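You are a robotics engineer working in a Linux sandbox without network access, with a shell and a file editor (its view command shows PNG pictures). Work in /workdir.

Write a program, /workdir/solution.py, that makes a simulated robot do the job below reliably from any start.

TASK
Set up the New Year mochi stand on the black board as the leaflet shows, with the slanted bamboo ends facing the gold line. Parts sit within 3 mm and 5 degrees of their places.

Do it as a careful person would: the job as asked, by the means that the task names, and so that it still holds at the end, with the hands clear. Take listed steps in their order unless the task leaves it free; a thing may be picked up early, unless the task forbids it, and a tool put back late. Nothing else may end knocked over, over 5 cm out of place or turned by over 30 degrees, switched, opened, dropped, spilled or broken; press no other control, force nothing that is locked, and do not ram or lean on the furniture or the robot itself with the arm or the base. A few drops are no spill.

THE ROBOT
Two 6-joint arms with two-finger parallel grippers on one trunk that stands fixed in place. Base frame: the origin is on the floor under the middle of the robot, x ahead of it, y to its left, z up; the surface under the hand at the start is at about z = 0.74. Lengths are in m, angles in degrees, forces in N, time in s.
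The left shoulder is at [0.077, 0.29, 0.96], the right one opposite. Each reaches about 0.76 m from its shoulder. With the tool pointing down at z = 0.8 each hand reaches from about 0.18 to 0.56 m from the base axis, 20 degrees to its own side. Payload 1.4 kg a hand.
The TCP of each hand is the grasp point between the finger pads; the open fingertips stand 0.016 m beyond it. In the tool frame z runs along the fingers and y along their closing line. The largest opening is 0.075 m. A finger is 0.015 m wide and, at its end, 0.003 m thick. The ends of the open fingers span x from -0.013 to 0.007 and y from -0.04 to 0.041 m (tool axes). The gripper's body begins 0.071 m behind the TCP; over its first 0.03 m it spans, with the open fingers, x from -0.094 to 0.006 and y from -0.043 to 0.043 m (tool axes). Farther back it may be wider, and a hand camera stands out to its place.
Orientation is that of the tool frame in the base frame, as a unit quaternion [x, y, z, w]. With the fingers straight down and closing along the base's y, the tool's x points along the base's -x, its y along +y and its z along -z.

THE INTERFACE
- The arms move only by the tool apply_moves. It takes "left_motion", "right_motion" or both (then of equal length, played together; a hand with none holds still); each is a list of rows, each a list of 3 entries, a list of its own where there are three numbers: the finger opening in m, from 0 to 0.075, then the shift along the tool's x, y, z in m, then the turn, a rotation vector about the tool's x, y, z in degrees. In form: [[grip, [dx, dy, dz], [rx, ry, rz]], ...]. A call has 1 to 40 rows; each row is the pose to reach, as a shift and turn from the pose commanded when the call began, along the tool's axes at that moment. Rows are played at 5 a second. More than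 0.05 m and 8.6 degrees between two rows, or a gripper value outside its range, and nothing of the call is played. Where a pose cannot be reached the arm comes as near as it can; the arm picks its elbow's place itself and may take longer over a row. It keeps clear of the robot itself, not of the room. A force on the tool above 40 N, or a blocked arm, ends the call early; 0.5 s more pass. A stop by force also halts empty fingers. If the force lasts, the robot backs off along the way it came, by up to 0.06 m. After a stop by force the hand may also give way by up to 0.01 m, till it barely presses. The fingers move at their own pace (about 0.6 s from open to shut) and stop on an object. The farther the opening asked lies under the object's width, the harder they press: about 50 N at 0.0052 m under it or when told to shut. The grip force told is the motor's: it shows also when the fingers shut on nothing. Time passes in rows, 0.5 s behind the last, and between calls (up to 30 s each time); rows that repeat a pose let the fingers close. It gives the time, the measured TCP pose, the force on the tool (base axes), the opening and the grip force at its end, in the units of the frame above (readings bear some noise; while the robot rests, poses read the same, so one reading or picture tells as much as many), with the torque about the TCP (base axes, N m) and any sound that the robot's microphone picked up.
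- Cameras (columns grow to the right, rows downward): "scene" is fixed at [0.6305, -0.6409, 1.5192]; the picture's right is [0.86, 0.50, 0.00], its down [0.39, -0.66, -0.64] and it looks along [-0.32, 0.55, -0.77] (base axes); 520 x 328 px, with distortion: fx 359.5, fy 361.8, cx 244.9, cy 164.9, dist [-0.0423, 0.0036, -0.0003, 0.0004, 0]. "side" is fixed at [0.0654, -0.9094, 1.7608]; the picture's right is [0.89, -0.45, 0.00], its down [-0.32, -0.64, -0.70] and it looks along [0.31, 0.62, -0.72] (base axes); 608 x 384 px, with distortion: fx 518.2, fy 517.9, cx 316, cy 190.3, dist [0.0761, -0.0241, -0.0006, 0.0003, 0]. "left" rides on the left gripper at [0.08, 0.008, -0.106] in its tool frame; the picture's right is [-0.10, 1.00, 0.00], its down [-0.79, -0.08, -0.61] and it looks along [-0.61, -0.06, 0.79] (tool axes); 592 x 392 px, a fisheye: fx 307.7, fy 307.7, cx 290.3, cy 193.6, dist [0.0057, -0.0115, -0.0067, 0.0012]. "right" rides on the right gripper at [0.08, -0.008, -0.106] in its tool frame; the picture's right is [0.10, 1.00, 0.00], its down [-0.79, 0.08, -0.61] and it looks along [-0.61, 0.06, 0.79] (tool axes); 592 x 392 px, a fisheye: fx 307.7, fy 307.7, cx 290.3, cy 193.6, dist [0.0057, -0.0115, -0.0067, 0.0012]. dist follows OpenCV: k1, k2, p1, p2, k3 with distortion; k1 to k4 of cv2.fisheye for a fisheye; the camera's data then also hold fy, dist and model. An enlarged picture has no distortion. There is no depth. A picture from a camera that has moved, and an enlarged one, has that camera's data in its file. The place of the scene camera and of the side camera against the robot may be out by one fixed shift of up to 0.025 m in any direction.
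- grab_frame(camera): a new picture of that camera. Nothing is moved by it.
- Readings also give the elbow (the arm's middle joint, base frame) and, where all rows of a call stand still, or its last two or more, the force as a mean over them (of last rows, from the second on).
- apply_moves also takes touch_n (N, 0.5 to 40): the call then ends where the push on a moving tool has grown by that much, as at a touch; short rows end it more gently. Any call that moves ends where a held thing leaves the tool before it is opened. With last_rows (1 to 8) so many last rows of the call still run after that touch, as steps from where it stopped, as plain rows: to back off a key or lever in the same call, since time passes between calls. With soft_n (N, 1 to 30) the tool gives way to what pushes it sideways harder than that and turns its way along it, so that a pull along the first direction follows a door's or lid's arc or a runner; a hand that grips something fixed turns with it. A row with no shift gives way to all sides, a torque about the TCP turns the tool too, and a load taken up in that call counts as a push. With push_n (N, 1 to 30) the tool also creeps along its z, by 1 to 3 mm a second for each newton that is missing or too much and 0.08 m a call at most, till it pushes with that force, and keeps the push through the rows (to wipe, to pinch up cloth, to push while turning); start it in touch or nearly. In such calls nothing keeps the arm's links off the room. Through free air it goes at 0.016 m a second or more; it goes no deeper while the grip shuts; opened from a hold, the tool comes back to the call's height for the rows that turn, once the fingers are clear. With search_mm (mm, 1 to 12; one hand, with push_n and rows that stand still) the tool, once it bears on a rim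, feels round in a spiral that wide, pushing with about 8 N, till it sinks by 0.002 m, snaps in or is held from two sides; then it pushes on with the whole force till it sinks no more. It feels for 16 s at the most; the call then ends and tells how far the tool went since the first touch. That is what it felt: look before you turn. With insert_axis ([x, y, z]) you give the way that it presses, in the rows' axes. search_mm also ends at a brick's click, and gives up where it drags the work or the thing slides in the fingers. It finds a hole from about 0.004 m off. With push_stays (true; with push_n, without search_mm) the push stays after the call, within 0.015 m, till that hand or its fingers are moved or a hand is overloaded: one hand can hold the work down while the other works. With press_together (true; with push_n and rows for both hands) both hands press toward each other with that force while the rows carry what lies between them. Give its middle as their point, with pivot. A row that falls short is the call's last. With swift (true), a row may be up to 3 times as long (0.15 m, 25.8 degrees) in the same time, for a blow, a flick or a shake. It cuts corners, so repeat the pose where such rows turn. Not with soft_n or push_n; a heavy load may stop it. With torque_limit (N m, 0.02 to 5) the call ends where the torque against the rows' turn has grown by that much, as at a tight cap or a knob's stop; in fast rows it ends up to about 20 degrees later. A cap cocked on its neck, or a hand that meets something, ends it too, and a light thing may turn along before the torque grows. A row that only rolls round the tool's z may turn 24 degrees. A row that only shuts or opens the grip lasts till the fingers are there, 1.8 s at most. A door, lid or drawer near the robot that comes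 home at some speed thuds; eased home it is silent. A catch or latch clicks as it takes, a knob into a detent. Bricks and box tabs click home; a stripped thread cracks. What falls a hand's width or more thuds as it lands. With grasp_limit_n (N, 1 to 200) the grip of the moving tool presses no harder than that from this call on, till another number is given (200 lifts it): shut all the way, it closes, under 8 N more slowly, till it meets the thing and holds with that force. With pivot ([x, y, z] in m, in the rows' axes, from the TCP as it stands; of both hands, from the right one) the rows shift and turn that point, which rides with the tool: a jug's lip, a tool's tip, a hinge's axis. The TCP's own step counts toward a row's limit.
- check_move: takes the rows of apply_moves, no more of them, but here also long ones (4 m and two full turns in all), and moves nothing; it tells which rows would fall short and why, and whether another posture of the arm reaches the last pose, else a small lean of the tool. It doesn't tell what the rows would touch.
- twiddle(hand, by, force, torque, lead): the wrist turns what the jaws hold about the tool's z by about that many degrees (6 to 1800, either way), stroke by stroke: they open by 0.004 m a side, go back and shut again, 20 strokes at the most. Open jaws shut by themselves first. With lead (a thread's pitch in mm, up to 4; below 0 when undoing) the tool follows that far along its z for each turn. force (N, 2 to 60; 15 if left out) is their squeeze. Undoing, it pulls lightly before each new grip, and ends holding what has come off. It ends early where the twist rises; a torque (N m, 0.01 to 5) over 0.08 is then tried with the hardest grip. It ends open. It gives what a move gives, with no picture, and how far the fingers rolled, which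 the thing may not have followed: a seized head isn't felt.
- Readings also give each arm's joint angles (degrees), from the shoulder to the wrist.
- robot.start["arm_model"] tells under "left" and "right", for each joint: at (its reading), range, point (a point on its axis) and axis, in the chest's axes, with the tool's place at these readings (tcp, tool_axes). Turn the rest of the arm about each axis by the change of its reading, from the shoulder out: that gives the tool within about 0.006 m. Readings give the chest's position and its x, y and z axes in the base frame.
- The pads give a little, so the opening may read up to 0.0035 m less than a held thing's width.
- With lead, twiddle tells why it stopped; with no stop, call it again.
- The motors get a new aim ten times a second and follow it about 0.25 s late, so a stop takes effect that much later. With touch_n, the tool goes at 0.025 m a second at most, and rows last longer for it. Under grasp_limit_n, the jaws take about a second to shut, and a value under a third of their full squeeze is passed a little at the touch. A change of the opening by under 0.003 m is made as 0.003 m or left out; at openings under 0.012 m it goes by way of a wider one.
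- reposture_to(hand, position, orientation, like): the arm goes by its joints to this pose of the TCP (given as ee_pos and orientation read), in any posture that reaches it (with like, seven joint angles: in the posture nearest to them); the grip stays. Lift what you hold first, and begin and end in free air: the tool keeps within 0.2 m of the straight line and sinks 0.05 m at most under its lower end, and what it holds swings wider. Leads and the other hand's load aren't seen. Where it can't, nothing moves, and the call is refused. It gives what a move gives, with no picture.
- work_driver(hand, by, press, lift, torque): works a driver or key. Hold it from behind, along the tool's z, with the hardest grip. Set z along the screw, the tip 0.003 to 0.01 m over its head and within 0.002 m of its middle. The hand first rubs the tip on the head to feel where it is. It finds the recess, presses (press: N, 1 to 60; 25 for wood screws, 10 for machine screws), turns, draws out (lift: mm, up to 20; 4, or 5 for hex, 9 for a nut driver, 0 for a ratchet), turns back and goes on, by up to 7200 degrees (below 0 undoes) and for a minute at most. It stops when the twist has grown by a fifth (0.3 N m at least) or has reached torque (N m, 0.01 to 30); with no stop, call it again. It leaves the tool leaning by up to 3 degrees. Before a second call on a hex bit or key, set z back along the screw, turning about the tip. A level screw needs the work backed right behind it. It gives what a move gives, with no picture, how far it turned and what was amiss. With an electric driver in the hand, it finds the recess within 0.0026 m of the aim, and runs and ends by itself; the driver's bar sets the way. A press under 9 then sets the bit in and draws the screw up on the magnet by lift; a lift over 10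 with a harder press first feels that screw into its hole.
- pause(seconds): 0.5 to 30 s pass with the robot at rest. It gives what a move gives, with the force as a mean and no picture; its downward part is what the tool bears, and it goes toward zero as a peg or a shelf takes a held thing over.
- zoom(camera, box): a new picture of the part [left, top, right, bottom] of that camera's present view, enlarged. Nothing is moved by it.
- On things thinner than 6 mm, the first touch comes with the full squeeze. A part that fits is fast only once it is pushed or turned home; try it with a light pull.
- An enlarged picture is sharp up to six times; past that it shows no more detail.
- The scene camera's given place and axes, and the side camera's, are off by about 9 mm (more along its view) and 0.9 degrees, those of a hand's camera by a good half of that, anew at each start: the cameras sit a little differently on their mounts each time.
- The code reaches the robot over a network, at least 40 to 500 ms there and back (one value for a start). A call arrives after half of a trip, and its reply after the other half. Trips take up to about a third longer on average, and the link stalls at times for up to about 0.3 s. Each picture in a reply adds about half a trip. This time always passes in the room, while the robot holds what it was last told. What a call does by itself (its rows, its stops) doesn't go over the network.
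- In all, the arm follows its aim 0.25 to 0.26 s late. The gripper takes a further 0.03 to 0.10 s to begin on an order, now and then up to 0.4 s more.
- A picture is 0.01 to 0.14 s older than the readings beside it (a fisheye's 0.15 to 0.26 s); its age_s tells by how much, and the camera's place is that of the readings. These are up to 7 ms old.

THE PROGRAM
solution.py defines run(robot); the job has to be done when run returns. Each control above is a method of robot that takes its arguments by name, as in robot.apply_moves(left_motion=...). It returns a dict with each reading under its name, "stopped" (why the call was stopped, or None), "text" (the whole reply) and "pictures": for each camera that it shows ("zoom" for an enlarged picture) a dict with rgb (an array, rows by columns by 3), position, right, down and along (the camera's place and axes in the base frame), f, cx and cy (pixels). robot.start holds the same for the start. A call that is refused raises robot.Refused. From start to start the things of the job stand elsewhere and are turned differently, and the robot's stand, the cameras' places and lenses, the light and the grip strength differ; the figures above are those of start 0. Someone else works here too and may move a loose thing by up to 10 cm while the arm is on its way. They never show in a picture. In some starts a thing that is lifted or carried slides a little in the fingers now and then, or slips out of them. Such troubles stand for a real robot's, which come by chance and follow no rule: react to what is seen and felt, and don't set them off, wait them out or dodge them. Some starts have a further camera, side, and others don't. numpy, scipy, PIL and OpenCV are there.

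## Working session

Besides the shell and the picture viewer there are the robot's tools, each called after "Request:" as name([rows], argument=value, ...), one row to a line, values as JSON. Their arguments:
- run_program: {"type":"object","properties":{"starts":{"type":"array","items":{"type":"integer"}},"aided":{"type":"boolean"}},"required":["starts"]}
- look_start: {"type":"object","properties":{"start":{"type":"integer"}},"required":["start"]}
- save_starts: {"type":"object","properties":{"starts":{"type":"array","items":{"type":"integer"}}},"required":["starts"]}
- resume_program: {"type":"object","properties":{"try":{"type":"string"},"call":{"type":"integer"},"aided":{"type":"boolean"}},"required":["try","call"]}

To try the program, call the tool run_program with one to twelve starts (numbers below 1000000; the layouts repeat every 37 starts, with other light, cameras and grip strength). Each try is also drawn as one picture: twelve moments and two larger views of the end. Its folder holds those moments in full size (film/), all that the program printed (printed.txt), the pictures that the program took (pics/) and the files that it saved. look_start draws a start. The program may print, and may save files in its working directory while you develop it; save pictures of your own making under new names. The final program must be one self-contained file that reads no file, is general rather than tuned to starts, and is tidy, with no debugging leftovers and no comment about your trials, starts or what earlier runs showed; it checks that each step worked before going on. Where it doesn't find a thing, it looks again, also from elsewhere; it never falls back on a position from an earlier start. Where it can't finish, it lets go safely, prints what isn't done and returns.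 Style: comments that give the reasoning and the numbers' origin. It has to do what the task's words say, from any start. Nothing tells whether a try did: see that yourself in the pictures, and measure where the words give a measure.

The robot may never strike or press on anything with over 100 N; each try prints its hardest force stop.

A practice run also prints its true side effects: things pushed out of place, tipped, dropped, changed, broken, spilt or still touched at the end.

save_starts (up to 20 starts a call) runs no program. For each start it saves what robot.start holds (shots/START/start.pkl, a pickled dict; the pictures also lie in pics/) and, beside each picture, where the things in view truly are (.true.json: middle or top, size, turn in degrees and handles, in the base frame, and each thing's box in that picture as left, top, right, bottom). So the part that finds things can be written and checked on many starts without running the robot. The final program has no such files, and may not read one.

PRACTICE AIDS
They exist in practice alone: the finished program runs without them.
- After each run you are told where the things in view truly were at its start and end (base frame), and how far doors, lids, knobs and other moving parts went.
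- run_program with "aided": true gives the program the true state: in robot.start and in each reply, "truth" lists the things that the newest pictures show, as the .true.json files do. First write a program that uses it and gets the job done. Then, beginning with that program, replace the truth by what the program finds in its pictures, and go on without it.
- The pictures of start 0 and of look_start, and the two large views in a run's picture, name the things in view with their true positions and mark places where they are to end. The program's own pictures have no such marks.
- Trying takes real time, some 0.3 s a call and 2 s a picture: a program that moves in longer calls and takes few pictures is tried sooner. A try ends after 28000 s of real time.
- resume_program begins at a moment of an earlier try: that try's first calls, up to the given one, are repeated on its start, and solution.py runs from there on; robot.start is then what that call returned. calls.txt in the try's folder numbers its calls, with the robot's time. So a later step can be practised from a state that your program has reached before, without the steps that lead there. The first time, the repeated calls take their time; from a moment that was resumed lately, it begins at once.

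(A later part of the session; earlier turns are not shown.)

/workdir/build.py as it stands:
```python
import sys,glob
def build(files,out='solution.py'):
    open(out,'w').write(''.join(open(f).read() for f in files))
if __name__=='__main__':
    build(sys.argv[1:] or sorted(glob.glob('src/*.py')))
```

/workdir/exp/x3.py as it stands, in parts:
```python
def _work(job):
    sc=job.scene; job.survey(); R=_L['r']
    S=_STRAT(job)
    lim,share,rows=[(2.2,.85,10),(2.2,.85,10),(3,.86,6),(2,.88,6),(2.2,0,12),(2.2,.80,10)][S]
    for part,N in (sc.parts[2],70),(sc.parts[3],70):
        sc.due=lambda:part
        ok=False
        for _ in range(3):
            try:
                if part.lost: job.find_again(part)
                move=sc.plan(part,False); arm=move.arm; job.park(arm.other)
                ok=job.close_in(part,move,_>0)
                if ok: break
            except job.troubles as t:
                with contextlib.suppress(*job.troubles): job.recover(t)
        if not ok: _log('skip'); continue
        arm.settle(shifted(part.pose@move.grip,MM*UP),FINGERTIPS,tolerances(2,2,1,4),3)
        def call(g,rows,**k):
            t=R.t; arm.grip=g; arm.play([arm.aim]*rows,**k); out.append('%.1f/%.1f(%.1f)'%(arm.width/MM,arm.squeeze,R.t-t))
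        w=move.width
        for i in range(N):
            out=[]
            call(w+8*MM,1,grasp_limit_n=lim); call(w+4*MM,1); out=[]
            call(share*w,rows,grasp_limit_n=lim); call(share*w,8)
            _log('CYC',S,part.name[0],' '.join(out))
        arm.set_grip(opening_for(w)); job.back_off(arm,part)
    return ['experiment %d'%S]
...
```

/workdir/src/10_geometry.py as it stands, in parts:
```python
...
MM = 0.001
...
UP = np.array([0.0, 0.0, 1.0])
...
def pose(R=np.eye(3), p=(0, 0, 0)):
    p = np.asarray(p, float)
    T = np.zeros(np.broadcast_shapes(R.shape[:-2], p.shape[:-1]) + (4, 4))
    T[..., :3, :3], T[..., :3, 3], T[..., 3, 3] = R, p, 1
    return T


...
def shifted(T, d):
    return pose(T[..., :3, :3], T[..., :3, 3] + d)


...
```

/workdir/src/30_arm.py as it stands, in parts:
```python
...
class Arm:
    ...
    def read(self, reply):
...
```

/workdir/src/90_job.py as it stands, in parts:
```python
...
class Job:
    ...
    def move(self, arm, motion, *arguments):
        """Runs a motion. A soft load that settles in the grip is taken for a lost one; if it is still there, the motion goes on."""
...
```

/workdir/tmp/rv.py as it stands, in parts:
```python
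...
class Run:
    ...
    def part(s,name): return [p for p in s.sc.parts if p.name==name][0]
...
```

```bash
cd /workdir; for d in runs/027_*; do echo $d; for p in l s; do grep "CYC . $p" $d/log.txt | awk '{split($4,a,"[/(]"); split($5,b,"[/(]"); printf "%s/%s%s ", a[1],a[2], (a[1]-b[1]>0.5? ">" b[1] "/" b[2]:"")} END{print ""}' | cut -c1-900; done; done
```

```text
runs/027_start111
50.5/3.1 49.0/2.8 48.5/3.1 48.5/3.3 48.0/2.5 50.8/1.8 51.2/1.4 50.5/1.9 50.3/2.5 50.8/1.6 50.3/2.3 50.8/1.7 46.0/4.4 47.5/1.7 47.8/1.8 41.3/12.3 48.8/1.1 47.3/1.8 41.8/7.9 47.3/1.9 48.8/1.1 47.3/1.7 48.5/1.5 48.8/0.7 58.3/0.0>48.8/0.0 47.5/1.6 46.0/3.3 48.5/1.2 47.0/2.3 46.0/2.9 48.5/1.3 47.0/1.9 49.0/0.3>48.3/1.1 48.5/0.8 47.0/2.0 48.5/1.2 48.8/1.2 47.3/2.0 48.5/1.0 47.0/2.1 48.5/1.1 48.8/1.2 47.3/1.8 48.5/0.0 47.3/2.1 48.5/0.8 48.8/0.8 47.0/1.3 42.0/5.4 48.5/0.7 48.8/0.6 48.8/1.1 48.3/0.1 48.5/1.4 48.8/1.2 47.0/1.5 48.5/1.2 48.5/0.9 47.0/2.2 48.5/1.3 48.5/0.5 47.0/1.8 48.5/0.8 46.0/2.5 47.0/2.1 45.5/2.6 48.3/0.4 48.5/0.6 48.8/0.4 47.0/1.6 
38.2/2.1 35.2/4.5 35.0/1.5 33.8/3.3 35.2/1.3 34.0/2.6 35.2/0.8 36.2/0.6 35.5/0.7 36.7/0.6 36.7/1.0 36.0/0.4 36.2/0.3 35.0/0.8 35.0/1.5 34.8/1.0 37.5/0.0 37.5/0.0 36.5/0.3 35.5/1.0 36.5/0.5 34.8/1.4 35.0/0.8 34.8/1.4 37.0/0.6 35.0/1.0 34.8/1.0 35.0/0.6 34.8/1.3 36.7/0.0 37.0/0.3 35.0/1.4 36.7/0.2 35.0/0.7 37.0/0.1 35.2/0.5 37.2/0.0 37.2/0.1 35.5/0.7 37.5/0.0 35.7/0.6 36.7/0.1 36.7/0.7 35.0/0.6 37.0/0.0 37.0/0.2 35.2/0.9 37.2/0.1 36.0/0.8 37.0/0.1 37.0/0.0 37.0/0.0 37.0/0.0 37.0/0.1 37.0/0.1 37.0/0.1 35.5/0.7 36.5/0.2 35.0/0.8 37.0/0.4 35.0/0.5 37.0/0.2 37.0/0.0 36.0/0.8 37.0/0.1 36.2/1.5 37.2/0.1 37.2/0.1 37.2/0.1 37.2/0.2 
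runs/027_start112
49.4/1.6 52.8/1.6>47.8/3.2 48.5/2.6 49.2/3.0 48.7/2.1 48.5/2.6 47.5/2.8 47.8/2.6 47.8/3.1 47.8/2.9 48.5/3.0 47.0/2.9 48.0/2.7 48.0/3.1 48.0/2.4 48.0/2.2 48.7/2.6 50.2/1.7 48.0/2.5 48.0/2.6 48.5/2.4 47.5/2.7 47.8/3.0 48.5/2.6 47.5/2.5 48.5/3.3 49.2/2.1 48.0/2.7 48.7/2.4 47.0/3.1 48.0/3.0 49.4/2.0 49.0/2.4 48.0/2.5 49.4/2.2 48.2/2.3 49.0/2.3 48.5/2.7 47.0/3.8 49.9/1.9 48.5/2.6 47.5/2.4 47.0/3.0 48.0/2.2 48.0/2.6 48.5/2.3 48.2/3.2 48.7/2.9 50.2/1.6 49.7/1.8 47.0/3.2 48.7/2.4 50.2/1.3 48.0/3.4 49.4/2.2 49.2/2.2 48.7/2.2 48.5/2.6 47.5/2.6 47.0/3.5 48.0/2.3 48.0/2.9 48.0/2.9 48.0/3.1 48.0/2.7 48.0/2.4 49.4/1.5 48.2/2.5 48.2/3.2 48.7/2.6 
42.5/2.2 42.7/2.0 41.8/1.9 45.1/1.7 41.5/2.1 44.9/1.3>41.3/2.6 42.7/1.3 44.9/2.3 40.3/2.2 37.0/5.1 42.0/2.0 42.5/5.9>41.5/1.8 44.9/1.9 42.5/1.7 42.0/1.7 41.8/2.1 38.6/2.5 38.4/3.9 40.1/2.0 42.2/2.0 41.8/1.7 45.1/1.7 38.9/3.0 38.4/1.9 36.7/13.1 36.5/2.4 36.2/3.2 36.7/0.1 35.3/1.2 34.1/3.1 36.2/0.7 35.5/1.3 35.8/0.8 37.0/0.9 33.8/4.0 35.3/0.9 34.1/2.5 35.8/1.0 37.0/1.6 36.7/0.4 36.0/1.0 36.5/0.3 35.8/1.3 35.3/1.7 33.8/2.9 34.1/2.9 34.3/3.9 37.0/0.8 33.6/3.6 36.2/1.2 37.2/0.1>36.5/1.1 34.8/1.2 37.0/1.2 36.5/1.7 34.8/1.5 36.2/4.3 34.8/1.0 34.8/0.8 33.8/3.3 34.6/2.6 37.0/0.9 36.2/0.9 36.2/1.0 35.5/0.9 36.7/0.8 37.0/0.3 36.5/1.0 36.5/0.3 36.7/0.9 37.0/0.2 
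runs/027_start114
50.9/2.5 50.7/2.8 51.2/1.5 48.3/3.7 51.2/2.5 50.9/2.3 47.7/4.3 49.7/3.8 49.5/3.1 51.2/2.2 50.9/2.6 49.8/2.8 51.3/2.0 47.9/4.2 51.4/2.3 51.2/2.5 49.5/2.5 49.5/3.0 49.4/3.0 48.4/3.7 49.4/3.1 48.4/4.1 51.0/2.1 48.1/3.7 49.1/3.4 49.3/3.0 48.2/3.6 49.2/3.4 49.1/3.1 50.8/2.5 48.6/3.7 48.6/3.9 48.6/3.0 48.6/3.7 47.7/4.3 48.6/3.1 48.6/3.3 48.6/3.2 47.9/3.8 47.9/4.5 48.8/3.2 48.7/3.1 49.7/2.3 48.6/3.2 47.7/3.7 48.7/3.2 49.2/0.1 41.3/12.3 46.1/2.7 46.3/2.2 46.2/2.8 46.6/2.5 41.1/11.5 49.3/1.1 46.0/1.8 46.9/1.8 42.3/4.0 49.4/0.4 46.7/1.7 46.6/2.1 49.2/0.7 46.7/2.1 46.5/3.2 46.4/2.7 47.2/6.3 46.7/2.4 46.6/2.8 46.4/1.6 46.3/3.0 46.1/3.0 
37.4/0.0 35.5/1.0 37.4/0.1>36.7/0.9 35.4/1.6 35.7/0.9 34.2/1.6 29.4/10.8 37.2/0.4 37.3/0.5 30.2/5.7 37.3/1.0 32.7/5.6 35.3/0.6 35.5/1.2 38.0/0.0>37.1/0.1 35.3/0.9 35.4/1.2 38.0/0.0>37.3/0.5 37.8/0.1 37.8/0.0 36.9/0.3 38.0/0.1 37.0/0.7 37.1/0.8 35.3/1.2 37.8/0.0 36.9/0.3 36.9/0.6 38.0/0.0 37.0/0.8 37.1/0.4 37.2/1.4 37.1/0.9 37.1/0.7 37.2/0.4 37.3/0.7 37.1/0.5 35.3/1.4 37.8/0.1>36.9/0.3 36.9/0.2 37.0/0.4 36.1/0.4 37.2/0.7 37.3/0.7 35.3/1.1 35.5/0.9 35.6/1.3 36.7/0.3 38.2/0.1>35.3/0.3 35.5/0.5 37.8/0.1 36.9/0.0 38.0/0.1 37.0/0.7 37.1/0.4 37.2/1.2 37.3/0.6 35.4/0.8 37.8/0.1 36.9/0.4 37.0/0.3 37.1/0.7 38.0/0.0 37.0/0.2 37.0/1.3 37.1/0.6 35.3/1.1 37.7/0.1>36.9/1.1 37.0/0.5 38.0/0.1 
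runs/027_start118
51.2/2.5 49.7/2.6 53.0/1.4 49.9/2.9 52.5/1.3 51.2/2.3 48.9/3.1 51.5/2.7 52.3/2.4 51.7/2.8 52.0/2.0 51.0/2.7 48.9/3.4 51.0/1.6 52.5/1.7 52.0/2.1 52.3/1.8 53.0/0.9 50.7/14.3 51.2/2.8 51.7/1.9 52.5/1.4 52.0/1.8 50.7/2.0 51.5/2.4 52.0/2.3 52.3/1.8 52.8/0.9 51.5/2.7 52.0/2.2 51.2/1.7 52.5/1.7 53.0/1.3 52.5/2.4 52.0/2.1 51.7/1.9 51.5/2.4 52.8/2.1 52.3/1.6 51.7/2.2 51.5/2.0 52.8/1.5 50.2/2.4 51.7/2.1 52.3/2.1 49.9/2.3 51.5/2.2 51.2/2.4 52.8/1.6 52.5/1.7 52.8/1.5 52.3/2.0 52.8/1.4 51.5/1.7 52.8/2.3 49.4/3.0 52.8/1.8 52.5/1.8 52.0/2.1 51.5/2.4 52.0/2.0 50.2/3.0 52.8/1.8 52.3/1.7 52.8/1.2 51.2/2.4 50.2/2.5 52.5/1.9 52.0/2.0 52.5/1.5 
40.6/1.8 36.1/2.8 38.5/1.8 38.2/2.7 38.0/3.1 34.6/6.9 36.9/0.9 38.0/0.5 38.2/0.6 36.4/1.1 36.1/0.9 36.4/0.8 39.0/0.0>36.4/1.0 35.9/2.0 36.1/1.1 36.4/1.1 36.9/1.1 38.0/1.1 36.4/0.9 36.4/0.9 36.7/1.2 36.1/0.9 36.4/1.6 36.9/0.9 36.9/1.1 36.1/1.2 38.7/0.1 39.0/0.1>36.1/0.4 36.1/1.0 38.0/1.3 38.2/0.9 37.2/1.0 36.7/0.7 38.7/0.0 38.2/1.0 36.4/1.5 37.7/0.0>36.1/0.5 38.7/0.1 38.7/0.1 36.1/0.8 36.4/0.3 36.1/1.0 38.7/0.0 36.1/0.9 36.4/1.4 36.1/1.4 38.7/0.1 38.7/0.1 38.0/0.4 38.2/0.4 36.4/1.2 36.7/0.7 38.0/1.1 38.2/0.9 37.2/1.0 36.7/1.4 37.7/1.3 36.1/0.5 38.7/0.1 38.7/0.0 38.2/0.6 36.4/1.0 36.1/1.0 36.4/1.1 36.7/0.7 36.1/1.0 36.4/1.0 36.7/0.8 38.7/0.1 38.2/0.9 
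runs/027_start121
52.4/2.0 52.8/1.1>48.4/3.8 52.8/1.7 52.0/1.7 52.0/1.5>47.6/4.7 52.0/1.8 52.0/1.6>47.6/4.4 50.8/1.7 47.8/2.9 49.2/2.5 49.0/1.9 49.8/1.6 49.2/2.6 49.2/2.7 47.2/3.9 47.2/3.6 49.2/1.9 49.4/2.5 47.6/3.9 48.8/2.0 48.0/2.5 49.4/1.2 49.6/2.6 47.8/3.4 49.0/2.4 49.2/2.3 50.8/2.1 47.2/3.7 49.2/2.1 49.4/1.9 49.6/2.7 50.0/1.5 48.2/2.9 46.2/4.5 49.2/1.8 49.4/1.7 49.6/2.3 47.2/3.4 47.6/3.7 47.8/3.3 50.2/1.9 49.4/2.5 47.6/3.2 48.8/2.7 47.6/3.3 47.6/3.3 48.0/2.7 47.6/3.5 47.6/2.7 47.6/2.9 48.2/3.0 49.4/2.1 49.4/2.3 49.6/1.2 47.6/3.2 47.8/3.4 47.8/2.9 50.8/2.0 49.2/2.5 49.6/1.5 47.2/3.3 48.0/2.2 48.4/2.1 0.0/20.2 0.0/41.5 0.0/41.3 0.0/24.5 0.2/0.1 0.0/40.9 0.0/0.0 
34.4/4.9 37.0/2.5 36.6/2.6 37.2/2.1 36.8/2.7 36.4/2.6 37.0/2.6 34.8/5.0 34.8/4.2 36.8/2.1 31.8/6.0 34.4/3.1 35.2/2.1 34.4/3.7 35.0/2.1 32.0/6.3 33.8/3.2 32.8/4.3 32.8/4.0 32.6/4.7 34.2/2.9 34.2/2.7 34.0/3.6 34.4/2.4 33.4/4.1 35.0/2.4 33.8/3.3 34.4/2.6 34.8/2.3 32.8/4.7 34.0/2.8 32.6/4.2 34.2/2.3 34.8/2.3 32.2/5.6 32.4/5.2 32.4/5.6 34.8/2.4 32.4/5.5 32.4/5.0 32.0/5.7 34.6/2.7 34.2/3.2 34.8/2.3 32.2/5.4 29.2/2.2 32.4/2.9 30.6/5.0 30.8/4.2 30.8/4.3 30.8/4.7 32.4/2.2 30.4/4.4 32.2/3.1 33.8/1.5 32.4/2.8 32.0/2.9 32.6/2.1 32.2/3.2 32.4/2.1 33.8/1.7 32.8/1.8 32.2/2.8 30.8/4.5 30.6/5.2 30.4/4.8 32.0/3.1 30.4/5.0 33.8/1.1 31.6/3.2 
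runs/027_start122
51.3/2.3 51.7/1.9 51.3/1.9 51.7/1.9 48.8/4.2 49.5/2.4 51.3/2.3 51.1/2.4 48.8/3.2 52.2/1.9 48.8/4.2 48.1/4.2 48.8/4.1 48.5/4.0 48.5/4.1 51.3/2.6 51.1/2.6 51.5/1.4 51.3/2.2 51.1/2.4 49.0/3.7 48.8/3.8 51.3/1.8 48.5/3.5 51.3/2.7 51.1/2.5 51.5/2.6 52.0/2.1 52.2/1.7 51.7/2.4 48.8/3.6 46.0/6.2 48.1/4.3 51.5/2.7 48.3/4.3 50.8/2.2 48.5/3.7 48.8/3.3 51.3/2.0 51.7/1.4 48.3/4.1 50.8/2.0 48.1/3.9 50.8/2.6 51.3/2.0 50.8/2.3 49.7/2.9 48.8/3.6 51.3/1.9 51.7/1.3 50.6/2.3 51.1/2.1 48.3/3.0 51.7/1.7 51.1/2.3 47.4/4.6 51.7/2.0 51.3/2.3 51.7/2.0 51.3/2.1 51.5/2.3 51.1/1.8 50.6/1.9 50.4/2.4 50.8/2.0 51.3/1.1 52.0/1.5 48.5/3.2 51.1/2.3 52.2/1.2 
36.6/2.2 34.7/4.5 35.4/3.4 35.4/3.3 35.2/3.6 35.7/3.3 35.2/4.0 35.7/3.4 36.8/2.6 35.4/4.1 35.7/2.8 35.0/4.3 35.7/3.6 34.7/3.9 36.8/2.4 35.0/4.5 35.4/3.6 35.9/3.1 35.0/4.0 35.4/3.9 37.7/1.5 35.2/4.3 37.5/2.0 35.4/4.0 35.2/3.4 35.4/2.7 34.7/4.3 35.4/3.3 34.7/4.4 35.4/4.3 37.0/2.3 35.7/2.9 35.2/3.6 35.7/3.1 35.2/4.3 36.1/3.3 35.7/3.8 34.7/3.9 37.0/2.4 37.0/1.8 35.2/4.2 35.7/4.3 35.0/3.8 35.7/3.8 35.0/3.6 35.4/3.5 35.2/3.7 35.7/3.4 35.0/4.4 37.3/2.0 34.5/4.7 37.0/2.5 35.0/4.5 35.7/3.6 37.0/2.1 35.7/3.2 35.4/3.5 35.4/2.9 36.1/2.7 36.6/3.0 36.1/3.2 35.9/3.3 38.2/1.0 36.1/2.8 35.7/3.6 38.2/1.2 35.9/3.0 38.2/1.4 35.2/3.8 35.2/4.2 
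```

```bash
cd /workdir && grep CYC runs/026_start85/log.txt | sed 's/([0-9.]*)//g' | cut -c7-70 | paste - - ; grep -n "TROUBLE\|!!" runs/026_start85/log.txt | head; ls runs/026_start85; grep -h -A12 "^--- 120 " runs/027_start111/calls_text.txt | cut -c1-400
```

```text
l 58.0/0.0 55.1/0.1 51.3/1.3 48.7/2.3 48.7/2.4	l 57.7/0.1 54.8/0.5 51.0/1.1 48.4/2.6 48.4/3.0
l 57.4/0.0 54.5/0.2 50.8/1.2 48.4/3.0 48.4/3.3	l 59.2/0.0 54.8/0.2 51.0/1.9 48.4/2.5 48.4/2.7
l 58.6/0.0 55.7/0.0 51.9/1.0 48.4/3.1 48.4/2.6	l 58.3/0.1 54.5/0.0 52.2/0.8 47.8/2.4 47.8/3.0
l 57.7/0.0 54.8/0.0 51.9/1.4 48.4/2.0 48.4/2.3	l 58.3/0.0 55.4/0.0 51.3/1.2 48.7/2.3 48.7/2.6
l 57.7/0.1 54.5/0.6 50.8/1.4 48.4/2.0 48.4/2.9	l 59.2/0.0 55.4/0.1 51.3/0.4 48.7/2.4 48.7/2.7
l 57.7/0.1 54.8/0.2 51.0/0.8 48.4/2.6 48.4/2.8	l 59.2/0.1 55.4/0.1 51.3/0.9 47.8/2.9 48.1/3.0
l 58.0/0.1 55.1/0.5 51.3/0.7 48.7/1.8 48.7/2.7	l 57.7/0.1 54.8/0.0 51.0/1.9 48.4/1.8 48.4/2.5
l 59.2/0.1 55.4/0.1 51.3/0.6 47.8/2.2 47.8/2.2	l 58.0/0.0 54.8/0.3 51.0/1.5 48.4/2.0 48.4/2.7
l 57.4/0.0 54.5/0.4 50.8/1.6 48.1/2.0 48.1/2.7	l 58.3/0.1 55.1/0.2 50.8/0.9 48.4/2.3 48.4/2.5
l 59.2/0.0 55.4/0.0 51.3/0.8 47.8/2.5 47.8/2.7	l 58.3/0.2 55.1/0.0 50.8/1.4 48.4/2.4 48.4/2.2
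l 58.3/0.0 55.4/0.1 51.6/0.7 48.1/2.4 48.1/2.5	l 58.0/0.1 55.1/0.0 50.2/1.3 46.4/4.4 49.0/1.0
l 58.0/0.0 55.1/0.0 52.2/0.0 47.6/2.0 47.6/1.0	l 57.7/0.1 54.8/0.1 51.6/0.2 47.8/1.4 48.1/1.6
l 58.0/0.1 55.1/0.1 51.9/0.2 48.4/1.1 48.4/1.3	l 58.3/0.0 55.4/0.1 52.2/0.0 48.4/1.1 48.4/1.3
l 58.3/0.2 55.4/0.0 52.2/0.0 48.4/1.5 48.4/0.7	l 59.4/0.1 55.4/0.1 51.6/0.3 47.6/0.8 47.6/1.4
l 57.7/0.0 54.8/0.0 51.9/0.5 48.1/1.3 48.1/0.9	l 58.0/0.1 55.1/0.0 51.9/0.1 47.6/1.3 47.6/1.5
16:   !! stopped 33 stopped in row 1 (right hand): the held thing left the tool; the commanded pose is now the measured one
17:   !! stopped 34 stopped in row 1 (right hand): the held thing left the tool; the commanded pose is now the measured one
19:   !! stopped 40 stopped in row 1 (right hand): the held thing left the tool; the commanded pose is now the measured one
20:   !! stopped 41 stopped in row 1 (right hand): the held thing left the tool; the commanded pose is now the measured one
22:   !! stopped 47 stopped in row 1 (right hand): the held thing left the tool; the commanded pose is now the measured one
23:   !! stopped 48 stopped in row 1 (right hand): the held thing left the tool; the commanded pose is now the measured one
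25:   !! stopped 55 stopped in row 1 (right hand): the held thing left the tool; the commanded pose is now the measured one
27:   !! stopped 61 stopped in row 1 (right hand): the held thing left the tool; the commanded pose is now the measured one
28:   !! stopped 62 stopped in row 1 (right hand): the held thing left the tool; the commanded pose is now the measured one
30:   !! stopped 68 stopped in row 1 (right hand): the held thing left the tool; the commanded pose is now the measured one
calls.txt
calls_text.txt
film
film.png
log.txt
moves.pkl
pics
printed.txt
snaps.pkl
solution.py
views.pkl
--- 120 apply_moves right_motion=10 rows, last [0.0484, -0.0, 0.0, 0.0, 0.0, 0.0, 0.0] grasp_limit_n=2.2
time_s: 228.4
left_ee_pos: [0.2228, 0.5262, 0.9887]
left_orientation: [-0.425, 0.905, 0.007, 0.003]
left_contact_force: [0.1, 0.0, -0.3]
left_mean force: [0.1, -0.2, 0.01]
left_moment: [0.01, 0.01, 0.02]
left_gripper_width: 0.075
left_grasp_force: 0.0
left_joint angles: [-53.5, 10.5, 0.0, 91.0, 77.9, 90.5, -3.2]
left_elbow: [0.1009, 0.3551, 1.2199]
right_ee_pos: [0.3498, -0.2905, 0.7604]
right_orientation: [-0.457, 0.887, -0.035, 0.06]
```

```bash
cd /workdir && python3 - <<'EOF'
s=open('exp/x3.py').read()
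s=s.replace("lim,share,rows=[(2.2,.85,10),(2.2,.85,10),(3,.86,6),(2,.88,6),(2.2,0,12),(2.2,.80,10)][S]","gap,share=[(4,.85),(4,.85),(14,.85),(14,.87),(4,.87),(4,.83)][S]")
s=s.replace("(sc.parts[2],70),(sc.parts[3],70)","(sc.parts[3],70),(sc.parts[2],50)")
s=s.replace("""            call(w+8*MM,1,grasp_limit_n=lim); call(w+4*MM,1); out=[]
            call(share*w,rows,grasp_limit_n=lim); call(share*w,8)
""","""            call(w+gap*MM,2); out=[]
            call(share*w,1); call(share*w,4)
""").replace("shifted(part.pose@move.grip,MM*UP)","shifted(part.pose@move.grip,2.5*MM*UP)")
open('exp/x4.py','w').write(s)
EOF
python3 build.py src/*.py exp/hook.py exp/x4.py
```

```text
(no output)
```

Request:
run_program(starts=[111,112,114,118,121,122])

```text
start 111: the program ran to its end; ended at 561 s after 398 calls; force stops 0; side effects: ny large broken; ny small broken; picture: runs/028_start111/film.png
truly, at the start (base frame, m): wooden pedestal middle [0.487, 0.238, 0.764], turned 9.0 degrees; offering dish middle [0.378, 0.134, 0.753], turned -95.0 degrees; large round mochi middle [0.345, -0.281, 0.751], turned -64.0 degrees; small round mochi middle [0.45, -0.319, 0.749], turned 103.0 degrees; little orange middle [0.328, -0.056, 0.752], turned 90.0 degrees; paper fan middle [0.547, -0.341, 0.827], turned -122.0 degrees; bamboo posy middle [0.321, 0.301, 0.791], turned -132.0 degrees; bamboo posy middle [0.348, -0.434, 0.791], turned -126.0 degrees; stone holder middle [0.548, -0.341, 0.757], turned -122.0 degrees; teacup lid middle [0.32, -0.74, 0.755], turned 90.0 degrees; lacquer board middle [0.458, -0.095, 0.756], turned -90.0 degrees
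truly, at the end (base frame, m): wooden pedestal middle [0.487, 0.238, 0.764], turned 9.0 degrees; offering dish middle [0.378, 0.134, 0.753], turned -95.0 degrees; large round mochi middle [0.342, -0.285, 0.751], turned -64.0 degrees; small round mochi middle [0.451, -0.32, 0.749], turned 103.0 degrees; little orange middle [0.328, -0.056, 0.752], turned 90.0 degrees; paper fan middle [0.547, -0.341, 0.827], turned -122.0 degrees; bamboo posy middle [0.321, 0.301, 0.791], turned -132.0 degrees; bamboo posy middle [0.348, -0.434, 0.791], turned -126.0 degrees; stone holder middle [0.548, -0.341, 0.757], turned -122.0 degrees; lacquer board middle [0.458, -0.095, 0.756], turned -90.0 degrees; thumb nut middle [0.352, 0.535, 0.749], turned 90.0 degrees; thumb nut middle [0.352, 0.615, 0.749], turned 90.0 degrees; wooden pusher middle [0.442, 0.515, 0.768], turned 90.0 degrees; wooden pusher middle [0.442, 0.6, 0.768], turned 90.0 degrees; wooden pusher middle [0.522, 0.565, 0.768], turned 90.0 degrees; mochi stand leaflet middle [0.727, -0.187, 0.873], turned -87.0 degrees
experiment 0

start 112: the program ran to its end; ended at 537 s after 402 calls; force stops 0; side effects: ny large broken; ny small broken; picture: runs/028_start112/film.png
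truly, at the start (base frame, m): wooden pedestal middle [0.379, 0.03, 0.764], turned 28.0 degrees; offering dish middle [0.535, 0.331, 0.753], turned 95.0 degrees; large round mochi middle [0.506, -0.322, 0.751], turned -127.0 degrees; small round mochi middle [0.472, -0.138, 0.749], turned -167.0 degrees; little orange middle [0.35, 0.127, 0.752], turned 64.0 degrees; paper fan middle [0.583, -0.207, 0.827], turned -90.0 degrees; bamboo posy middle [0.408, 0.388, 0.791], turned 28.0 degrees; bamboo posy middle [0.377, -0.094, 0.791], turned -167.0 degrees; teacup lid middle [0.37, -0.59, 0.755], turned 90.0 degrees; blue teacup middle [0.34, -0.7, 0.773], turned 90.0 degrees; lacquer board middle [0.508, 0.055, 0.756], turned -90.0 degrees; wooden saucer middle [0.47, -0.68, 0.748], turned 90.0 degrees; stone holder middle [0.584, -0.207, 0.757], turned -90.0 degrees
truly, at the end (base frame, m): wooden pedestal middle [0.379, 0.03, 0.764], turned 28.0 degrees; offering dish middle [0.535, 0.331, 0.753], turned 95.0 degrees; large round mochi middle [0.505, -0.323, 0.751], turned -127.0 degrees; small round mochi middle [0.473, -0.13, 0.749], turned 179.0 degrees; little orange middle [0.35, 0.127, 0.752], turned 64.0 degrees; paper fan middle [0.583, -0.207, 0.827], turned -90.0 degrees; bamboo posy middle [0.408, 0.388, 0.791], turned 28.0 degrees; bamboo posy middle [0.377, -0.094, 0.791], turned -167.0 degrees; stone holder middle [0.584, -0.207, 0.757], turned -90.0 degrees; teacup lid middle [0.37, -0.59, 0.755], turned 90.0 degrees; thumb nut middle [0.402, 0.685, 0.749], turned 90.0 degrees; lacquer board middle [0.508, 0.055, 0.756], turned -90.0 degrees; wooden saucer middle [0.47, -0.68, 0.748], turned 90.0 degrees; wooden pusher middle [0.492, 0.665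, 0.768], turned 90.0 degrees; thumb nut middle [0.402, 0.765, 0.749], turned 90.0 degrees; wooden pusher middle [0.492, 0.75, 0.768], turned 90.0 degrees
experiment 1

start 114: the program ran to its end; ended at 551 s after 402 calls; force stops 0; side effects: ny large broken; ny small broken; picture: runs/028_start114/film.png
truly, at the start (base frame, m): wooden pedestal middle [0.399, 0.427, 0.764], turned 128.0 degrees; offering dish middle [0.565, 0.303, 0.753], turned -111.0 degrees; large round mochi middle [0.35, -0.227, 0.751], turned 178.0 degrees; small round mochi middle [0.606, -0.316, 0.749], turned 107.0 degrees; little orange middle [0.314, 0.037, 0.752], turned -41.0 degrees; paper fan middle [0.493, -0.303, 0.827], turned -117.0 degrees; bamboo posy middle [0.389, 0.219, 0.791], turned -6.0 degrees; bamboo posy middle [0.316, -0.108, 0.791], turned 9.0 degrees; lacquer board middle [0.458, 0.005, 0.756], turned -90.0 degrees; stone holder middle [0.494, -0.303, 0.757], turned -117.0 degrees; mochi stand leaflet middle [0.735, -0.005, 0.873], turned -89.0 degrees; wooden pusher middle [0.442, 0.615, 0.768], turned 90.0 degrees
truly, at the end (base frame, m): wooden pedestal middle [0.399, 0.427, 0.764], turned 128.0 degrees; offering dish middle [0.565, 0.303, 0.753], turned -111.0 degrees; large round mochi middle [0.35, -0.228, 0.751], turned 176.0 degrees; small round mochi middle [0.607, -0.315, 0.749], turned 110.0 degrees; little orange middle [0.314, 0.037, 0.752], turned -41.0 degrees; paper fan middle [0.493, -0.303, 0.827], turned -117.0 degrees; bamboo posy middle [0.389, 0.219, 0.791], turned -6.0 degrees; bamboo posy middle [0.316, -0.108, 0.791], turned 9.0 degrees; stone holder middle [0.494, -0.303, 0.757], turned -117.0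 degrees; lacquer board middle [0.458, 0.005, 0.756], turned -90.0 degrees; thumb nut middle [0.352, 0.635, 0.749], turned 90.0 degrees; wooden pusher middle [0.442, 0.615, 0.768], turned 90.0 degrees; thumb nut middle [0.352, 0.715, 0.749], turned 90.0 degrees; wooden pusher middle [0.442, 0.7, 0.768], turned 90.0 degrees; wooden pusher middle [0.522, 0.665, 0.768], turned 90.0 degrees; teacup lid middle [0.32, -0.64, 0.755], turned 90.0 degrees
experiment 2

start 118: the program ran to its end; ended at 628 s after 400 calls; force stops 0; side effects: ny small broken; picture: runs/028_start118/film.png
truly, at the start (base frame, m): wooden pedestal middle [0.448, 0.345, 0.764], turned -73.0 degrees; offering dish middle [0.338, 0.34, 0.753], turned -81.0 degrees; large round mochi middle [0.412, -0.438, 0.751], turned 53.0 degrees; small round mochi middle [0.325, -0.284, 0.749], turned -18.0 degrees; little orange middle [0.338, -0.167, 0.752], turned 81.0 degrees; paper fan middle [0.547, -0.241, 0.827], turned -110.0 degrees; bamboo posy middle [0.316, 0.003, 0.791], turned 118.0 degrees; bamboo posy middle [0.342, -0.071, 0.791], turned -13.0 degrees; lacquer board middle [0.458, -0.045, 0.756], turned -90.0 degrees; stone holder middle [0.548, -0.241, 0.757], turned -110.0 degrees; mochi stand leaflet middle [0.673, 0.043, 0.873], turned -82.0 degrees
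truly, at the end (base frame, m): wooden pedestal middle [0.448, 0.345, 0.764], turned -73.0 degrees; offering dish middle [0.338, 0.34, 0.753], turned -81.0 degrees; large round mochi middle [0.414, -0.439, 0.751], turned 59.0 degrees; small round mochi middle [0.322, -0.282, 0.749], turned -17.0 degrees; little orange middle [0.338, -0.167, 0.752], turned 81.0 degrees; paper fan middle [0.547, -0.241, 0.827], turned -110.0 degrees; bamboo posy middle [0.316, 0.003, 0.791], turned 118.0 degrees; bamboo posy middle [0.342, -0.071, 0.791], turned -13.0 degrees; stone holder middle [0.548, -0.241, 0.757], turned -110.0 degrees; teacup lid middle [0.32, -0.69, 0.755], turned 90.0 degrees; thumb nut middle [0.352, 0.585, 0.749], turned 90.0 degrees; thumb nut middle [0.352, 0.665, 0.749], turned 90.0 degrees; wooden pusher middle [0.442, 0.565, 0.768], turned 90.0 degrees; wooden pusher middle [0.442, 0.65, 0.768], turned 90.0 degrees; wooden saucer middle [0.42, -0.78, 0.748], turned 90.0 degrees; blue teacup middle [0.29, -0.8, 0.773], turned 90.0 degrees
experiment 3

start 121: the program ran to its end; ended at 595 s after 400 calls; force stops 0; side effects: ny large broken; ny small broken; picture: runs/028_start121/film.png
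truly, at the start (base frame, m): wooden pedestal middle [0.385, 0.189, 0.764], turned -107.0 degrees; offering dish middle [0.506, 0.368, 0.753], turned -80.0 degrees; large round mochi middle [0.397, -0.375, 0.751], turned -114.0 degrees; small round mochi middle [0.294, -0.103, 0.749], turned 179.0 degrees; little orange middle [0.509, -0.293, 0.752], turned -86.0 degrees; paper fan middle [0.587, -0.32, 0.827], turned -114.0 degrees; bamboo posy middle [0.361, 0.274, 0.791], turned 72.0 degrees; bamboo posy middle [0.32, -0.208, 0.791], turned -25.0 degrees; lacquer board middle [0.458, -0.045, 0.756], turned -90.0 degrees; stone holder middle [0.589, -0.32, 0.757], turned -114.0 degrees; mochi stand leaflet middle [0.696, 0.019, 0.873], turned -86.0 degrees
truly, at the end (base frame, m): wooden pedestal middle [0.385, 0.189, 0.764], turned -107.0 degrees; offering dish middle [0.506, 0.368, 0.753], turned -80.0 degrees; large round mochi middle [0.397, -0.375, 0.751], turned -116.0 degrees; small round mochi middle [0.297, -0.098, 0.749], turned 162.0 degrees; little orange middle [0.509, -0.293, 0.752], turned -86.0 degrees; paper fan middle [0.587, -0.32, 0.827], turned -114.0 degrees; bamboo posy middle [0.361, 0.274, 0.791], turned 72.0 degrees; bamboo posy middle [0.32, -0.208, 0.791], turned -25.0 degrees; stone holder middle [0.589, -0.32, 0.757], turned -114.0 degrees; thumb nut middle [0.352, 0.585, 0.749], turned 90.0 degrees; thumb nut middle [0.352, 0.665, 0.749], turned 90.0 degrees; wooden pusher middle [0.442, 0.565, 0.768], turned 90.0 degrees; teacup lid middle [0.32, -0.69, 0.755], turned 90.0 degrees; wooden pusher middle [0.442, 0.65, 0.768], turned 90.0 degrees; lacquer board middle [0.458, -0.045, 0.756], turned -90.0 degrees; wooden pusher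 middle [0.522, 0.615, 0.768], turned 90.0 degrees
experiment 4

start 122: the program ran to its end; ended at 657 s after 406 calls; force stops 0; side effects: ny large broken; ny small broken; picture: runs/028_start122/film.png
truly, at the start (base frame, m): wooden pedestal middle [0.371, 0.409, 0.764], turned -151.0 degrees; offering dish middle [0.452, 0.243, 0.753], turned -99.0 degrees; large round mochi middle [0.449, -0.218, 0.751], turned -18.0 degrees; small round mochi middle [0.533, -0.242, 0.749], turned 176.0 degrees; little orange middle [0.475, -0.371, 0.752], turned -43.0 degrees; paper fan middle [0.637, -0.271, 0.827], turned -95.0 degrees; bamboo posy middle [0.369, 0.022, 0.791], turned -75.0 degrees; bamboo posy middle [0.546, -0.368, 0.791], turned 27.0 degrees; lacquer board middle [0.508, 0.005, 0.756], turned -90.0 degrees; teacup lid middle [0.37, -0.64, 0.755], turned 90.0 degrees; blue teacup middle [0.34, -0.75, 0.773], turned 90.0 degrees; mochi stand leaflet middle [0.709, 0.114, 0.873], turned -87.0 degrees; wooden saucer middle [0.47, -0.73, 0.748], turned 90.0 degrees
truly, at the end (base frame, m): wooden pedestal middle [0.371, 0.409, 0.764], turned -151.0 degrees; offering dish middle [0.452, 0.243, 0.753], turned -99.0 degrees; large round mochi middle [0.364, -0.174, 0.751], turned -14.0 degrees; small round mochi middle [0.538, -0.241, 0.749], turned 178.0 degrees; little orange middle [0.475, -0.371, 0.752], turned -43.0 degrees; paper fan middle [0.637, -0.271, 0.827], turned -95.0 degrees; bamboo posy middle [0.369, 0.022, 0.791], turned -75.0 degrees; bamboo posy middle [0.546, -0.368, 0.791], turned 27.0 degrees; lacquer board middle [0.508, 0.005, 0.756], turned -90.0 degrees; stone holder middle [0.639, -0.271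, 0.757], turned -95.0 degrees; thumb nut middle [0.402, 0.635, 0.749], turned 90.0 degrees; thumb nut middle [0.402, 0.715, 0.749], turned 90.0 degrees; wooden pusher middle [0.492, 0.615, 0.768], turned 90.0 degrees; wooden pusher middle [0.492, 0.7, 0.768], turned 90.0 degrees; wooden pusher middle [0.572, 0.665, 0.768], turned 90.0 degrees; mochi stand leaflet middle [0.709, 0.114, 0.873], turned -87.0 degrees
experiment 5
```

```bash
cd /workdir; for d in runs/028_*; do echo $d $(grep -c '!! stopped' $d/log.txt); for p in s l; do grep "CYC . $p" $d/log.txt | awk '{split($4,a,"[/(]"); split($5,b,"[/(]"); printf "%s/%s%s ", a[1],a[2], ((a[1]-b[1])^2>0.25? ">" b[1] "/" b[2]:"")} END{print ""}' | cut -c1-700; done; done
```

```text
runs/028_start111 77
36.0/5.6 35.5/5.1 37.2/3.1 37.0/3.4 35.7/5.1 35.5/5.0 37.2/3.2 37.0/3.5 35.7/5.3 35.5/5.3 37.2/3.6 37.0/3.7 35.5/5.5 37.2/3.3 37.0/2.6 35.7/4.2 35.5/4.3 37.2/2.9 37.0/3.6 36.2/4.2 37.0/3.1 36.2/4.4 37.0/3.9 35.7/4.5 35.5/5.3 37.2/3.2 37.0/3.2 36.2/4.1 37.0/3.9 35.7/5.1 35.7/5.7 37.2/3.2 37.0/3.3 36.7/3.8 35.5/4.5 37.2/4.0 37.0/3.7 36.5/0.1 34.3/2.5>37.0/0.3 35.0/1.4 36.2/1.3 36.5/0.9 36.5/1.2 36.7/0.6 34.8/1.7>36.0/0.8 35.0/1.5 36.2/0.7 36.5/0.6 36.5/0.8 36.7/0.5 34.8/2.0>36.0/1.0 36.2/1.5 36.5/1.3 36.5/0.9 36.7/0.9 33.5/3.1>37.0/0.4 35.0/1.7 36.2/0.3 36.5/1.2 36.5/1.1 36.7/1.1 35.7/2.3>37.0/0.5 35.5/1.2 36.5/1.4 36.7/0.9 34.5/2.1>37.0/0.8 35.0/1.5 36.2/0.7 36.5/1.0 36.5/0.4 
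49.5/3.4 49.0/3.8 48.8/4.0 48.8/2.7 48.3/5.5 48.8/3.7 48.0/0.0 48.8/2.1 47.3/1.8 48.5/2.1 50.8/0.1>48.5/2.0 48.0/0.1 48.8/1.8 46.0/3.3>48.5/1.9 48.8/1.5 48.5/4.2 48.8/1.7 48.3/1.3 48.8/1.4 44.0/2.8>48.5/1.6 48.8/1.6 50.8/0.0>48.5/1.4 48.5/0.1 47.0/2.4 48.3/2.1 48.8/1.3 49.0/0.1 47.5/2.2 48.8/0.9 46.0/3.6>48.5/1.4 48.8/1.1 50.5/0.0>48.5/2.1 48.8/1.7 46.0/3.6>48.5/1.9 48.8/1.7 48.8/0.4 48.8/0.9 47.0/2.3 48.5/0.0 48.8/1.3 47.3/2.3 48.5/1.4 49.0/1.7 46.0/3.7>48.0/1.5 48.3/1.8 48.5/1.4 48.8/1.5 47.0/1.9 48.3/1.2 48.5/1.3 
runs/028_start112 80
36.5/5.5 37.0/3.4 35.5/34.9>36.7/0.1 35.8/10.0>36.7/0.0 34.8/1.5 35.0/1.4 35.0/1.6 36.2/0.5 36.5/0.7 36.5/0.9 36.7/0.7 36.7/0.8 34.6/1.9>36.7/1.0 34.8/1.4 35.0/1.9 36.2/1.0 36.2/0.4 36.5/0.0 36.5/0.6 36.7/0.2 36.2/0.8 36.2/0.5 36.5/0.8 36.5/0.9 36.7/0.6 36.7/0.4 34.8/2.0>36.0/1.5 35.0/1.8 34.8/1.6 35.0/2.5 34.8/1.4 35.0/1.5 34.8/1.8 34.8/1.4 35.0/1.7 35.0/2.8 35.0/1.2 36.2/1.0 36.2/0.4 36.5/0.2 36.5/0.4 36.7/0.4 37.0/0.0>36.2/1.0 36.2/0.8 36.5/0.3 36.5/0.5 36.7/0.2 37.0/0.0>36.2/0.9 36.2/1.3 36.5/0.2 36.5/0.8 36.7/0.9 36.0/4.7 36.5/0.2 36.7/0.6 32.9/29.6>37.0/0.7 34.8/1.3 34.8/0.9 34.8/1.2 34.8/1.7 35.0/1.5 34.8/1.2 34.8/1.1 34.8/1.9 34.8/1.4 34.8/0.9 34.8/1.1 34.8/1.3 34.8/1.0 34.8/1.2 
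47.8/4.9 46.3/5.9>48.5/1.3 48.7/1.1 47.0/2.2 48.5/1.1 48.7/1.8 47.0/2.3 48.2/1.8 48.5/1.8 46.6/2.2>48.7/1.0 47.0/1.8 48.5/1.2 48.5/1.1 46.8/1.4 46.8/1.8 47.0/1.1 48.5/0.9 48.5/1.2 48.2/0.1 48.7/1.0 46.8/1.5 47.3/1.3 48.5/0.5 48.7/1.3 46.8/1.9 48.2/1.8 48.5/1.0 48.7/1.1 46.8/2.1 47.5/1.5 48.7/0.9 46.8/1.9 47.0/1.6 48.5/1.7 48.5/1.3 47.8/4.7>48.5/1.2 48.7/0.7 46.8/1.9 46.8/1.8 46.8/1.7 46.8/1.4 46.8/1.4 46.8/1.4 48.2/1.0 48.5/0.7 48.7/0.8 46.8/1.8 46.8/1.4 48.2/1.4 48.5/0.7 
runs/028_start114 41
35.7/3.0 36.3/5.2>36.9/0.1 37.6/0.2>36.9/0.4 36.7/0.8 36.7/0.3 34.7/1.8>36.7/0.5 36.4/0.0 36.5/0.8 36.6/0.3 36.6/0.1 36.7/0.6 36.6/0.2 36.5/0.9 36.5/0.5 36.5/0.6 36.6/0.4 36.6/0.1 36.7/0.1 36.7/1.1 36.7/0.3 36.3/0.8 36.3/0.9 36.5/0.4 36.5/0.5 36.6/0.9 36.7/0.5 36.9/1.0 36.6/0.0 36.4/0.6 36.4/0.6 36.5/0.3 36.5/0.4 36.6/0.7 36.7/0.5 36.7/0.7 36.3/0.3 36.4/0.7 36.5/0.4 36.5/0.4 36.6/0.4 36.7/0.5 36.7/0.0 36.5/0.7 36.5/0.4 36.6/0.4 36.6/0.2 36.7/0.3 36.2/0.1 36.3/0.6 36.3/0.3 36.5/0.9 36.6/0.3 36.6/0.5 36.7/0.8 36.7/0.3 36.6/0.1 36.3/0.0 36.5/0.4 36.5/0.8 36.6/1.1 36.7/0.7 36.9/0.5 37.3/0.1>36.4/0.0 36.5/0.2 36.6/0.9 36.6/0.1 36.7/0.2 36.7/0.2 36.7/0.0 36.9/0.8 
47.6/5.7 48.0/0.1 48.5/1.5 48.8/1.5 46.9/1.6 48.2/1.9 48.5/1.3 48.7/0.8 46.7/2.6 46.9/2.3 47.4/1.8 48.7/1.1 46.7/2.1 46.9/1.9 47.5/1.5 48.7/1.5 46.9/2.4 46.9/2.4 48.2/1.3 48.5/1.5 48.7/1.6 46.7/2.0 46.9/2.2 47.0/2.1 48.3/1.0 48.5/1.5 48.8/1.2 46.7/2.6 46.9/2.1 46.9/1.7 47.0/1.8 48.3/1.7 48.5/1.9 48.8/1.4 46.7/1.7 46.6/2.0>49.0/1.1 47.4/1.6 48.6/1.4 48.7/0.2 46.9/1.5 47.2/1.4 48.4/0.9 48.6/1.1 48.7/1.2 45.4/2.8>49.0/1.1 47.5/1.8 48.7/0.8 46.7/1.8 46.6/2.1>48.6/0.9 48.7/0.9 
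runs/028_start118 22
35.1/3.9>36.9/2.6 35.6/4.1>36.7/1.9 35.6/3.6>37.4/1.0 38.5/0.1>37.2/1.0 37.2/0.3 37.4/0.1 37.2/0.3 37.2/0.4 37.2/0.5 37.4/0.3 38.0/0.1>37.2/0.7 37.2/0.1 37.2/1.1 37.4/0.2 38.0/0.5>37.2/0.8 37.2/1.0 37.2/0.3 37.4/0.1 35.6/2.1>37.4/0.0 38.0/0.1>36.9/0.5 37.2/0.5 37.2/0.2 37.4/0.9 37.2/0.9 37.2/0.4 37.2/0.4 37.4/0.1 36.9/0.3 37.2/0.4 37.2/0.6 37.2/0.3 37.4/0.3 37.4/0.7 37.4/0.8 37.7/0.6 38.5/0.1 37.4/0.1 37.7/0.0 38.2/0.1 37.4/0.3 37.4/0.2 37.7/0.6 38.5/0.0 37.7/0.1 38.5/0.0 37.7/0.0 35.4/1.0>38.5/0.0 37.4/0.7 37.4/1.0 37.7/0.4 37.4/0.0 38.5/0.1 37.4/0.7 37.7/0.1 38.5/0.0 36.9/0.2 37.2/0.4 37.2/0.8 37.4/0.8 37.4/0.3 37.7/0.3 37.7/0.0 38.5/0.0>36.7/0.7 37.2/0.8 37.2/0.5 37.2/0.0 37.2/0.0 37.4/1.
47.3/3.3>49.7/0.7 48.1/2.0 49.4/0.4 48.1/1.9 49.4/1.0 49.4/0.9 48.1/1.1 48.6/1.1 48.1/1.3 48.1/1.5 47.8/1.3 48.1/0.9 48.1/1.3 48.4/1.6 48.4/1.2 48.6/2.0 50.2/1.7 48.6/1.2 48.4/0.7 49.4/0.5 48.6/1.0 48.6/1.3 50.2/1.3>49.1/0.0 48.4/0.7 49.4/0.5 48.6/1.1 48.1/1.1 49.4/1.0 49.4/0.8 48.9/0.6 48.6/1.3 48.1/1.4 48.6/1.0 48.4/0.9 49.4/1.0 48.6/1.3 48.6/0.9 48.1/1.4 49.4/1.4 49.4/0.8 49.4/1.0 48.6/1.2 48.6/0.8 48.4/1.6 49.4/1.1 48.6/1.5 48.6/1.2 49.7/0.6 48.6/0.7 48.4/1.5 
runs/028_start121 53
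37.6/3.2 36.0/4.7 37.6/3.0 36.2/4.3 37.6/2.4 36.8/3.6 36.8/3.6 37.6/3.5 34.8/3.5>37.4/2.3 37.6/2.3 36.6/3.1 36.0/2.8 37.6/2.4 37.6/0.0 38.6/0.1>36.8/0.9 35.8/1.4 35.8/1.7 35.6/1.8>36.8/0.5 35.8/1.8 38.6/0.0>36.8/0.8 35.6/2.2>37.2/0.1 37.2/0.2 37.4/0.0 37.4/0.1 37.6/0.2 37.6/0.5 37.6/0.5 37.6/0.1 37.6/0.5 37.6/0.5 37.6/0.4 37.6/0.3 37.6/0.0 37.6/0.5 37.8/0.2 30.4/13.2>37.6/0.4 37.8/0.8 37.6/0.0 37.6/0.0 37.6/0.5 37.6/0.1 37.6/0.1 37.8/0.3 38.2/0.0 37.2/0.8 37.4/0.8 37.6/1.2 37.6/0.3 37.6/0.3 37.6/0.4 37.8/0.3 37.8/0.1 38.2/0.1 37.2/0.5 37.4/0.4 37.6/0.6 37.6/1.2 37.6/0.3 37.6/0.8 37.8/0.6 37.8/0.1 38.2/0.2 37.2/0.4 37.4/0.0 37.6/0.2 37.6/0.3 37.6/0.1 37.6/0.9 37.8/0.2 38.2/0.0 
49.8/3.2 48.8/4.3 48.2/6.1>59.6/0.8 49.2/0.6 49.6/1.0 49.8/1.2 47.8/1.7 49.4/1.8 49.6/1.1 49.2/5.2>49.8/0.9 48.4/1.6 49.6/1.0 50.0/0.3 49.6/1.2 47.6/2.1>49.2/1.7 49.2/1.3 49.6/0.8 49.8/0.8 48.2/1.8 49.6/0.9 49.6/1.2 47.8/1.9 48.4/1.7 49.6/1.5 49.8/0.9 48.0/1.7 49.4/1.6 49.6/1.6 49.8/1.1 48.0/2.5 49.2/1.5 49.6/1.3 49.8/0.8 48.2/2.1 49.4/1.2 49.6/1.8 49.8/0.7 48.2/2.0 49.6/1.0 49.6/1.1 47.8/1.9>49.2/0.4 49.4/1.8 49.6/0.8 49.8/0.7 48.4/1.7 49.6/1.0 50.0/0.1>49.4/1.4 49.6/1.4 49.2/0.0 49.8/0.8 
runs/028_start122 56
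34.5/4.0 34.5/4.8 34.7/3.5 34.5/3.6 35.0/2.9 34.0/4.8 34.5/4.7 34.5/4.0 35.0/3.2 33.6/4.3 36.8/0.0>34.0/1.4 36.8/0.1>36.1/0.8 36.8/0.2>36.1/0.0 36.6/0.0 35.7/0.0 35.7/0.3 35.9/0.4 35.9/0.2 35.9/0.9 35.9/0.7 36.1/0.7 36.1/1.1 33.6/2.0>36.3/0.0 35.4/0.9 35.7/0.1 35.7/0.3 35.9/0.9 35.9/0.5 36.1/0.6 36.1/0.5 36.3/0.0 35.4/0.6 35.7/0.5 35.7/0.3 35.9/0.6 35.9/1.1 36.1/1.0 36.1/0.6 36.1/0.2 36.3/0.0 35.4/0.6 35.7/0.9 35.7/0.7 35.9/0.4 35.9/0.3 36.1/0.9 36.1/0.6 36.1/0.0 36.3/0.0 35.4/0.4 35.7/0.0 35.7/0.5 35.9/0.4 36.1/1.2 36.1/0.2 36.1/0.2 36.1/0.2 36.1/0.1 36.1/0.0 36.1/0.2 36.1/0.0 36.1/0.0 36.1/0.0 36.1/0.1 36.1/0.1 36.1/0.1 36.1/0.1 36.1/0.0 36.1/0.1>35.2/0.4 35.4/0.3 
46.7/3.8 46.2/5.0 45.8/5.5 46.0/5.2 46.5/5.0 46.9/4.2 45.3/6.0>47.6/1.5 46.0/2.1 45.5/1.9 45.3/2.4>47.1/1.5 46.5/1.2 44.9/2.6>47.1/1.3 45.8/1.6 45.3/2.1>46.2/7.6 45.8/1.8 47.1/1.6 46.5/1.3 45.3/2.1>46.7/9.2 45.8/1.6 47.6/1.4 45.8/2.2 45.3/1.8>46.7/1.2 45.8/1.9 47.6/0.8 45.5/2.2>47.6/1.2 45.8/0.8 45.3/2.0>47.8/1.4 47.1/0.6 46.0/2.0 46.2/1.2 45.3/2.2>47.8/1.2 45.8/2.2 45.3/2.4>47.8/0.9 45.5/1.5 45.3/2.4>47.6/1.1 47.6/0.3 46.5/1.2 45.8/1.9 45.8/1.8 47.6/0.7 46.5/1.2 45.3/2.8 46.9/1.1 45.8/1.8 47.6/0.2 44.6/2.1>47.6/1.2 45.5/1.5 46.0/1.3 47.1/1.0 45.8/2.0 
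```

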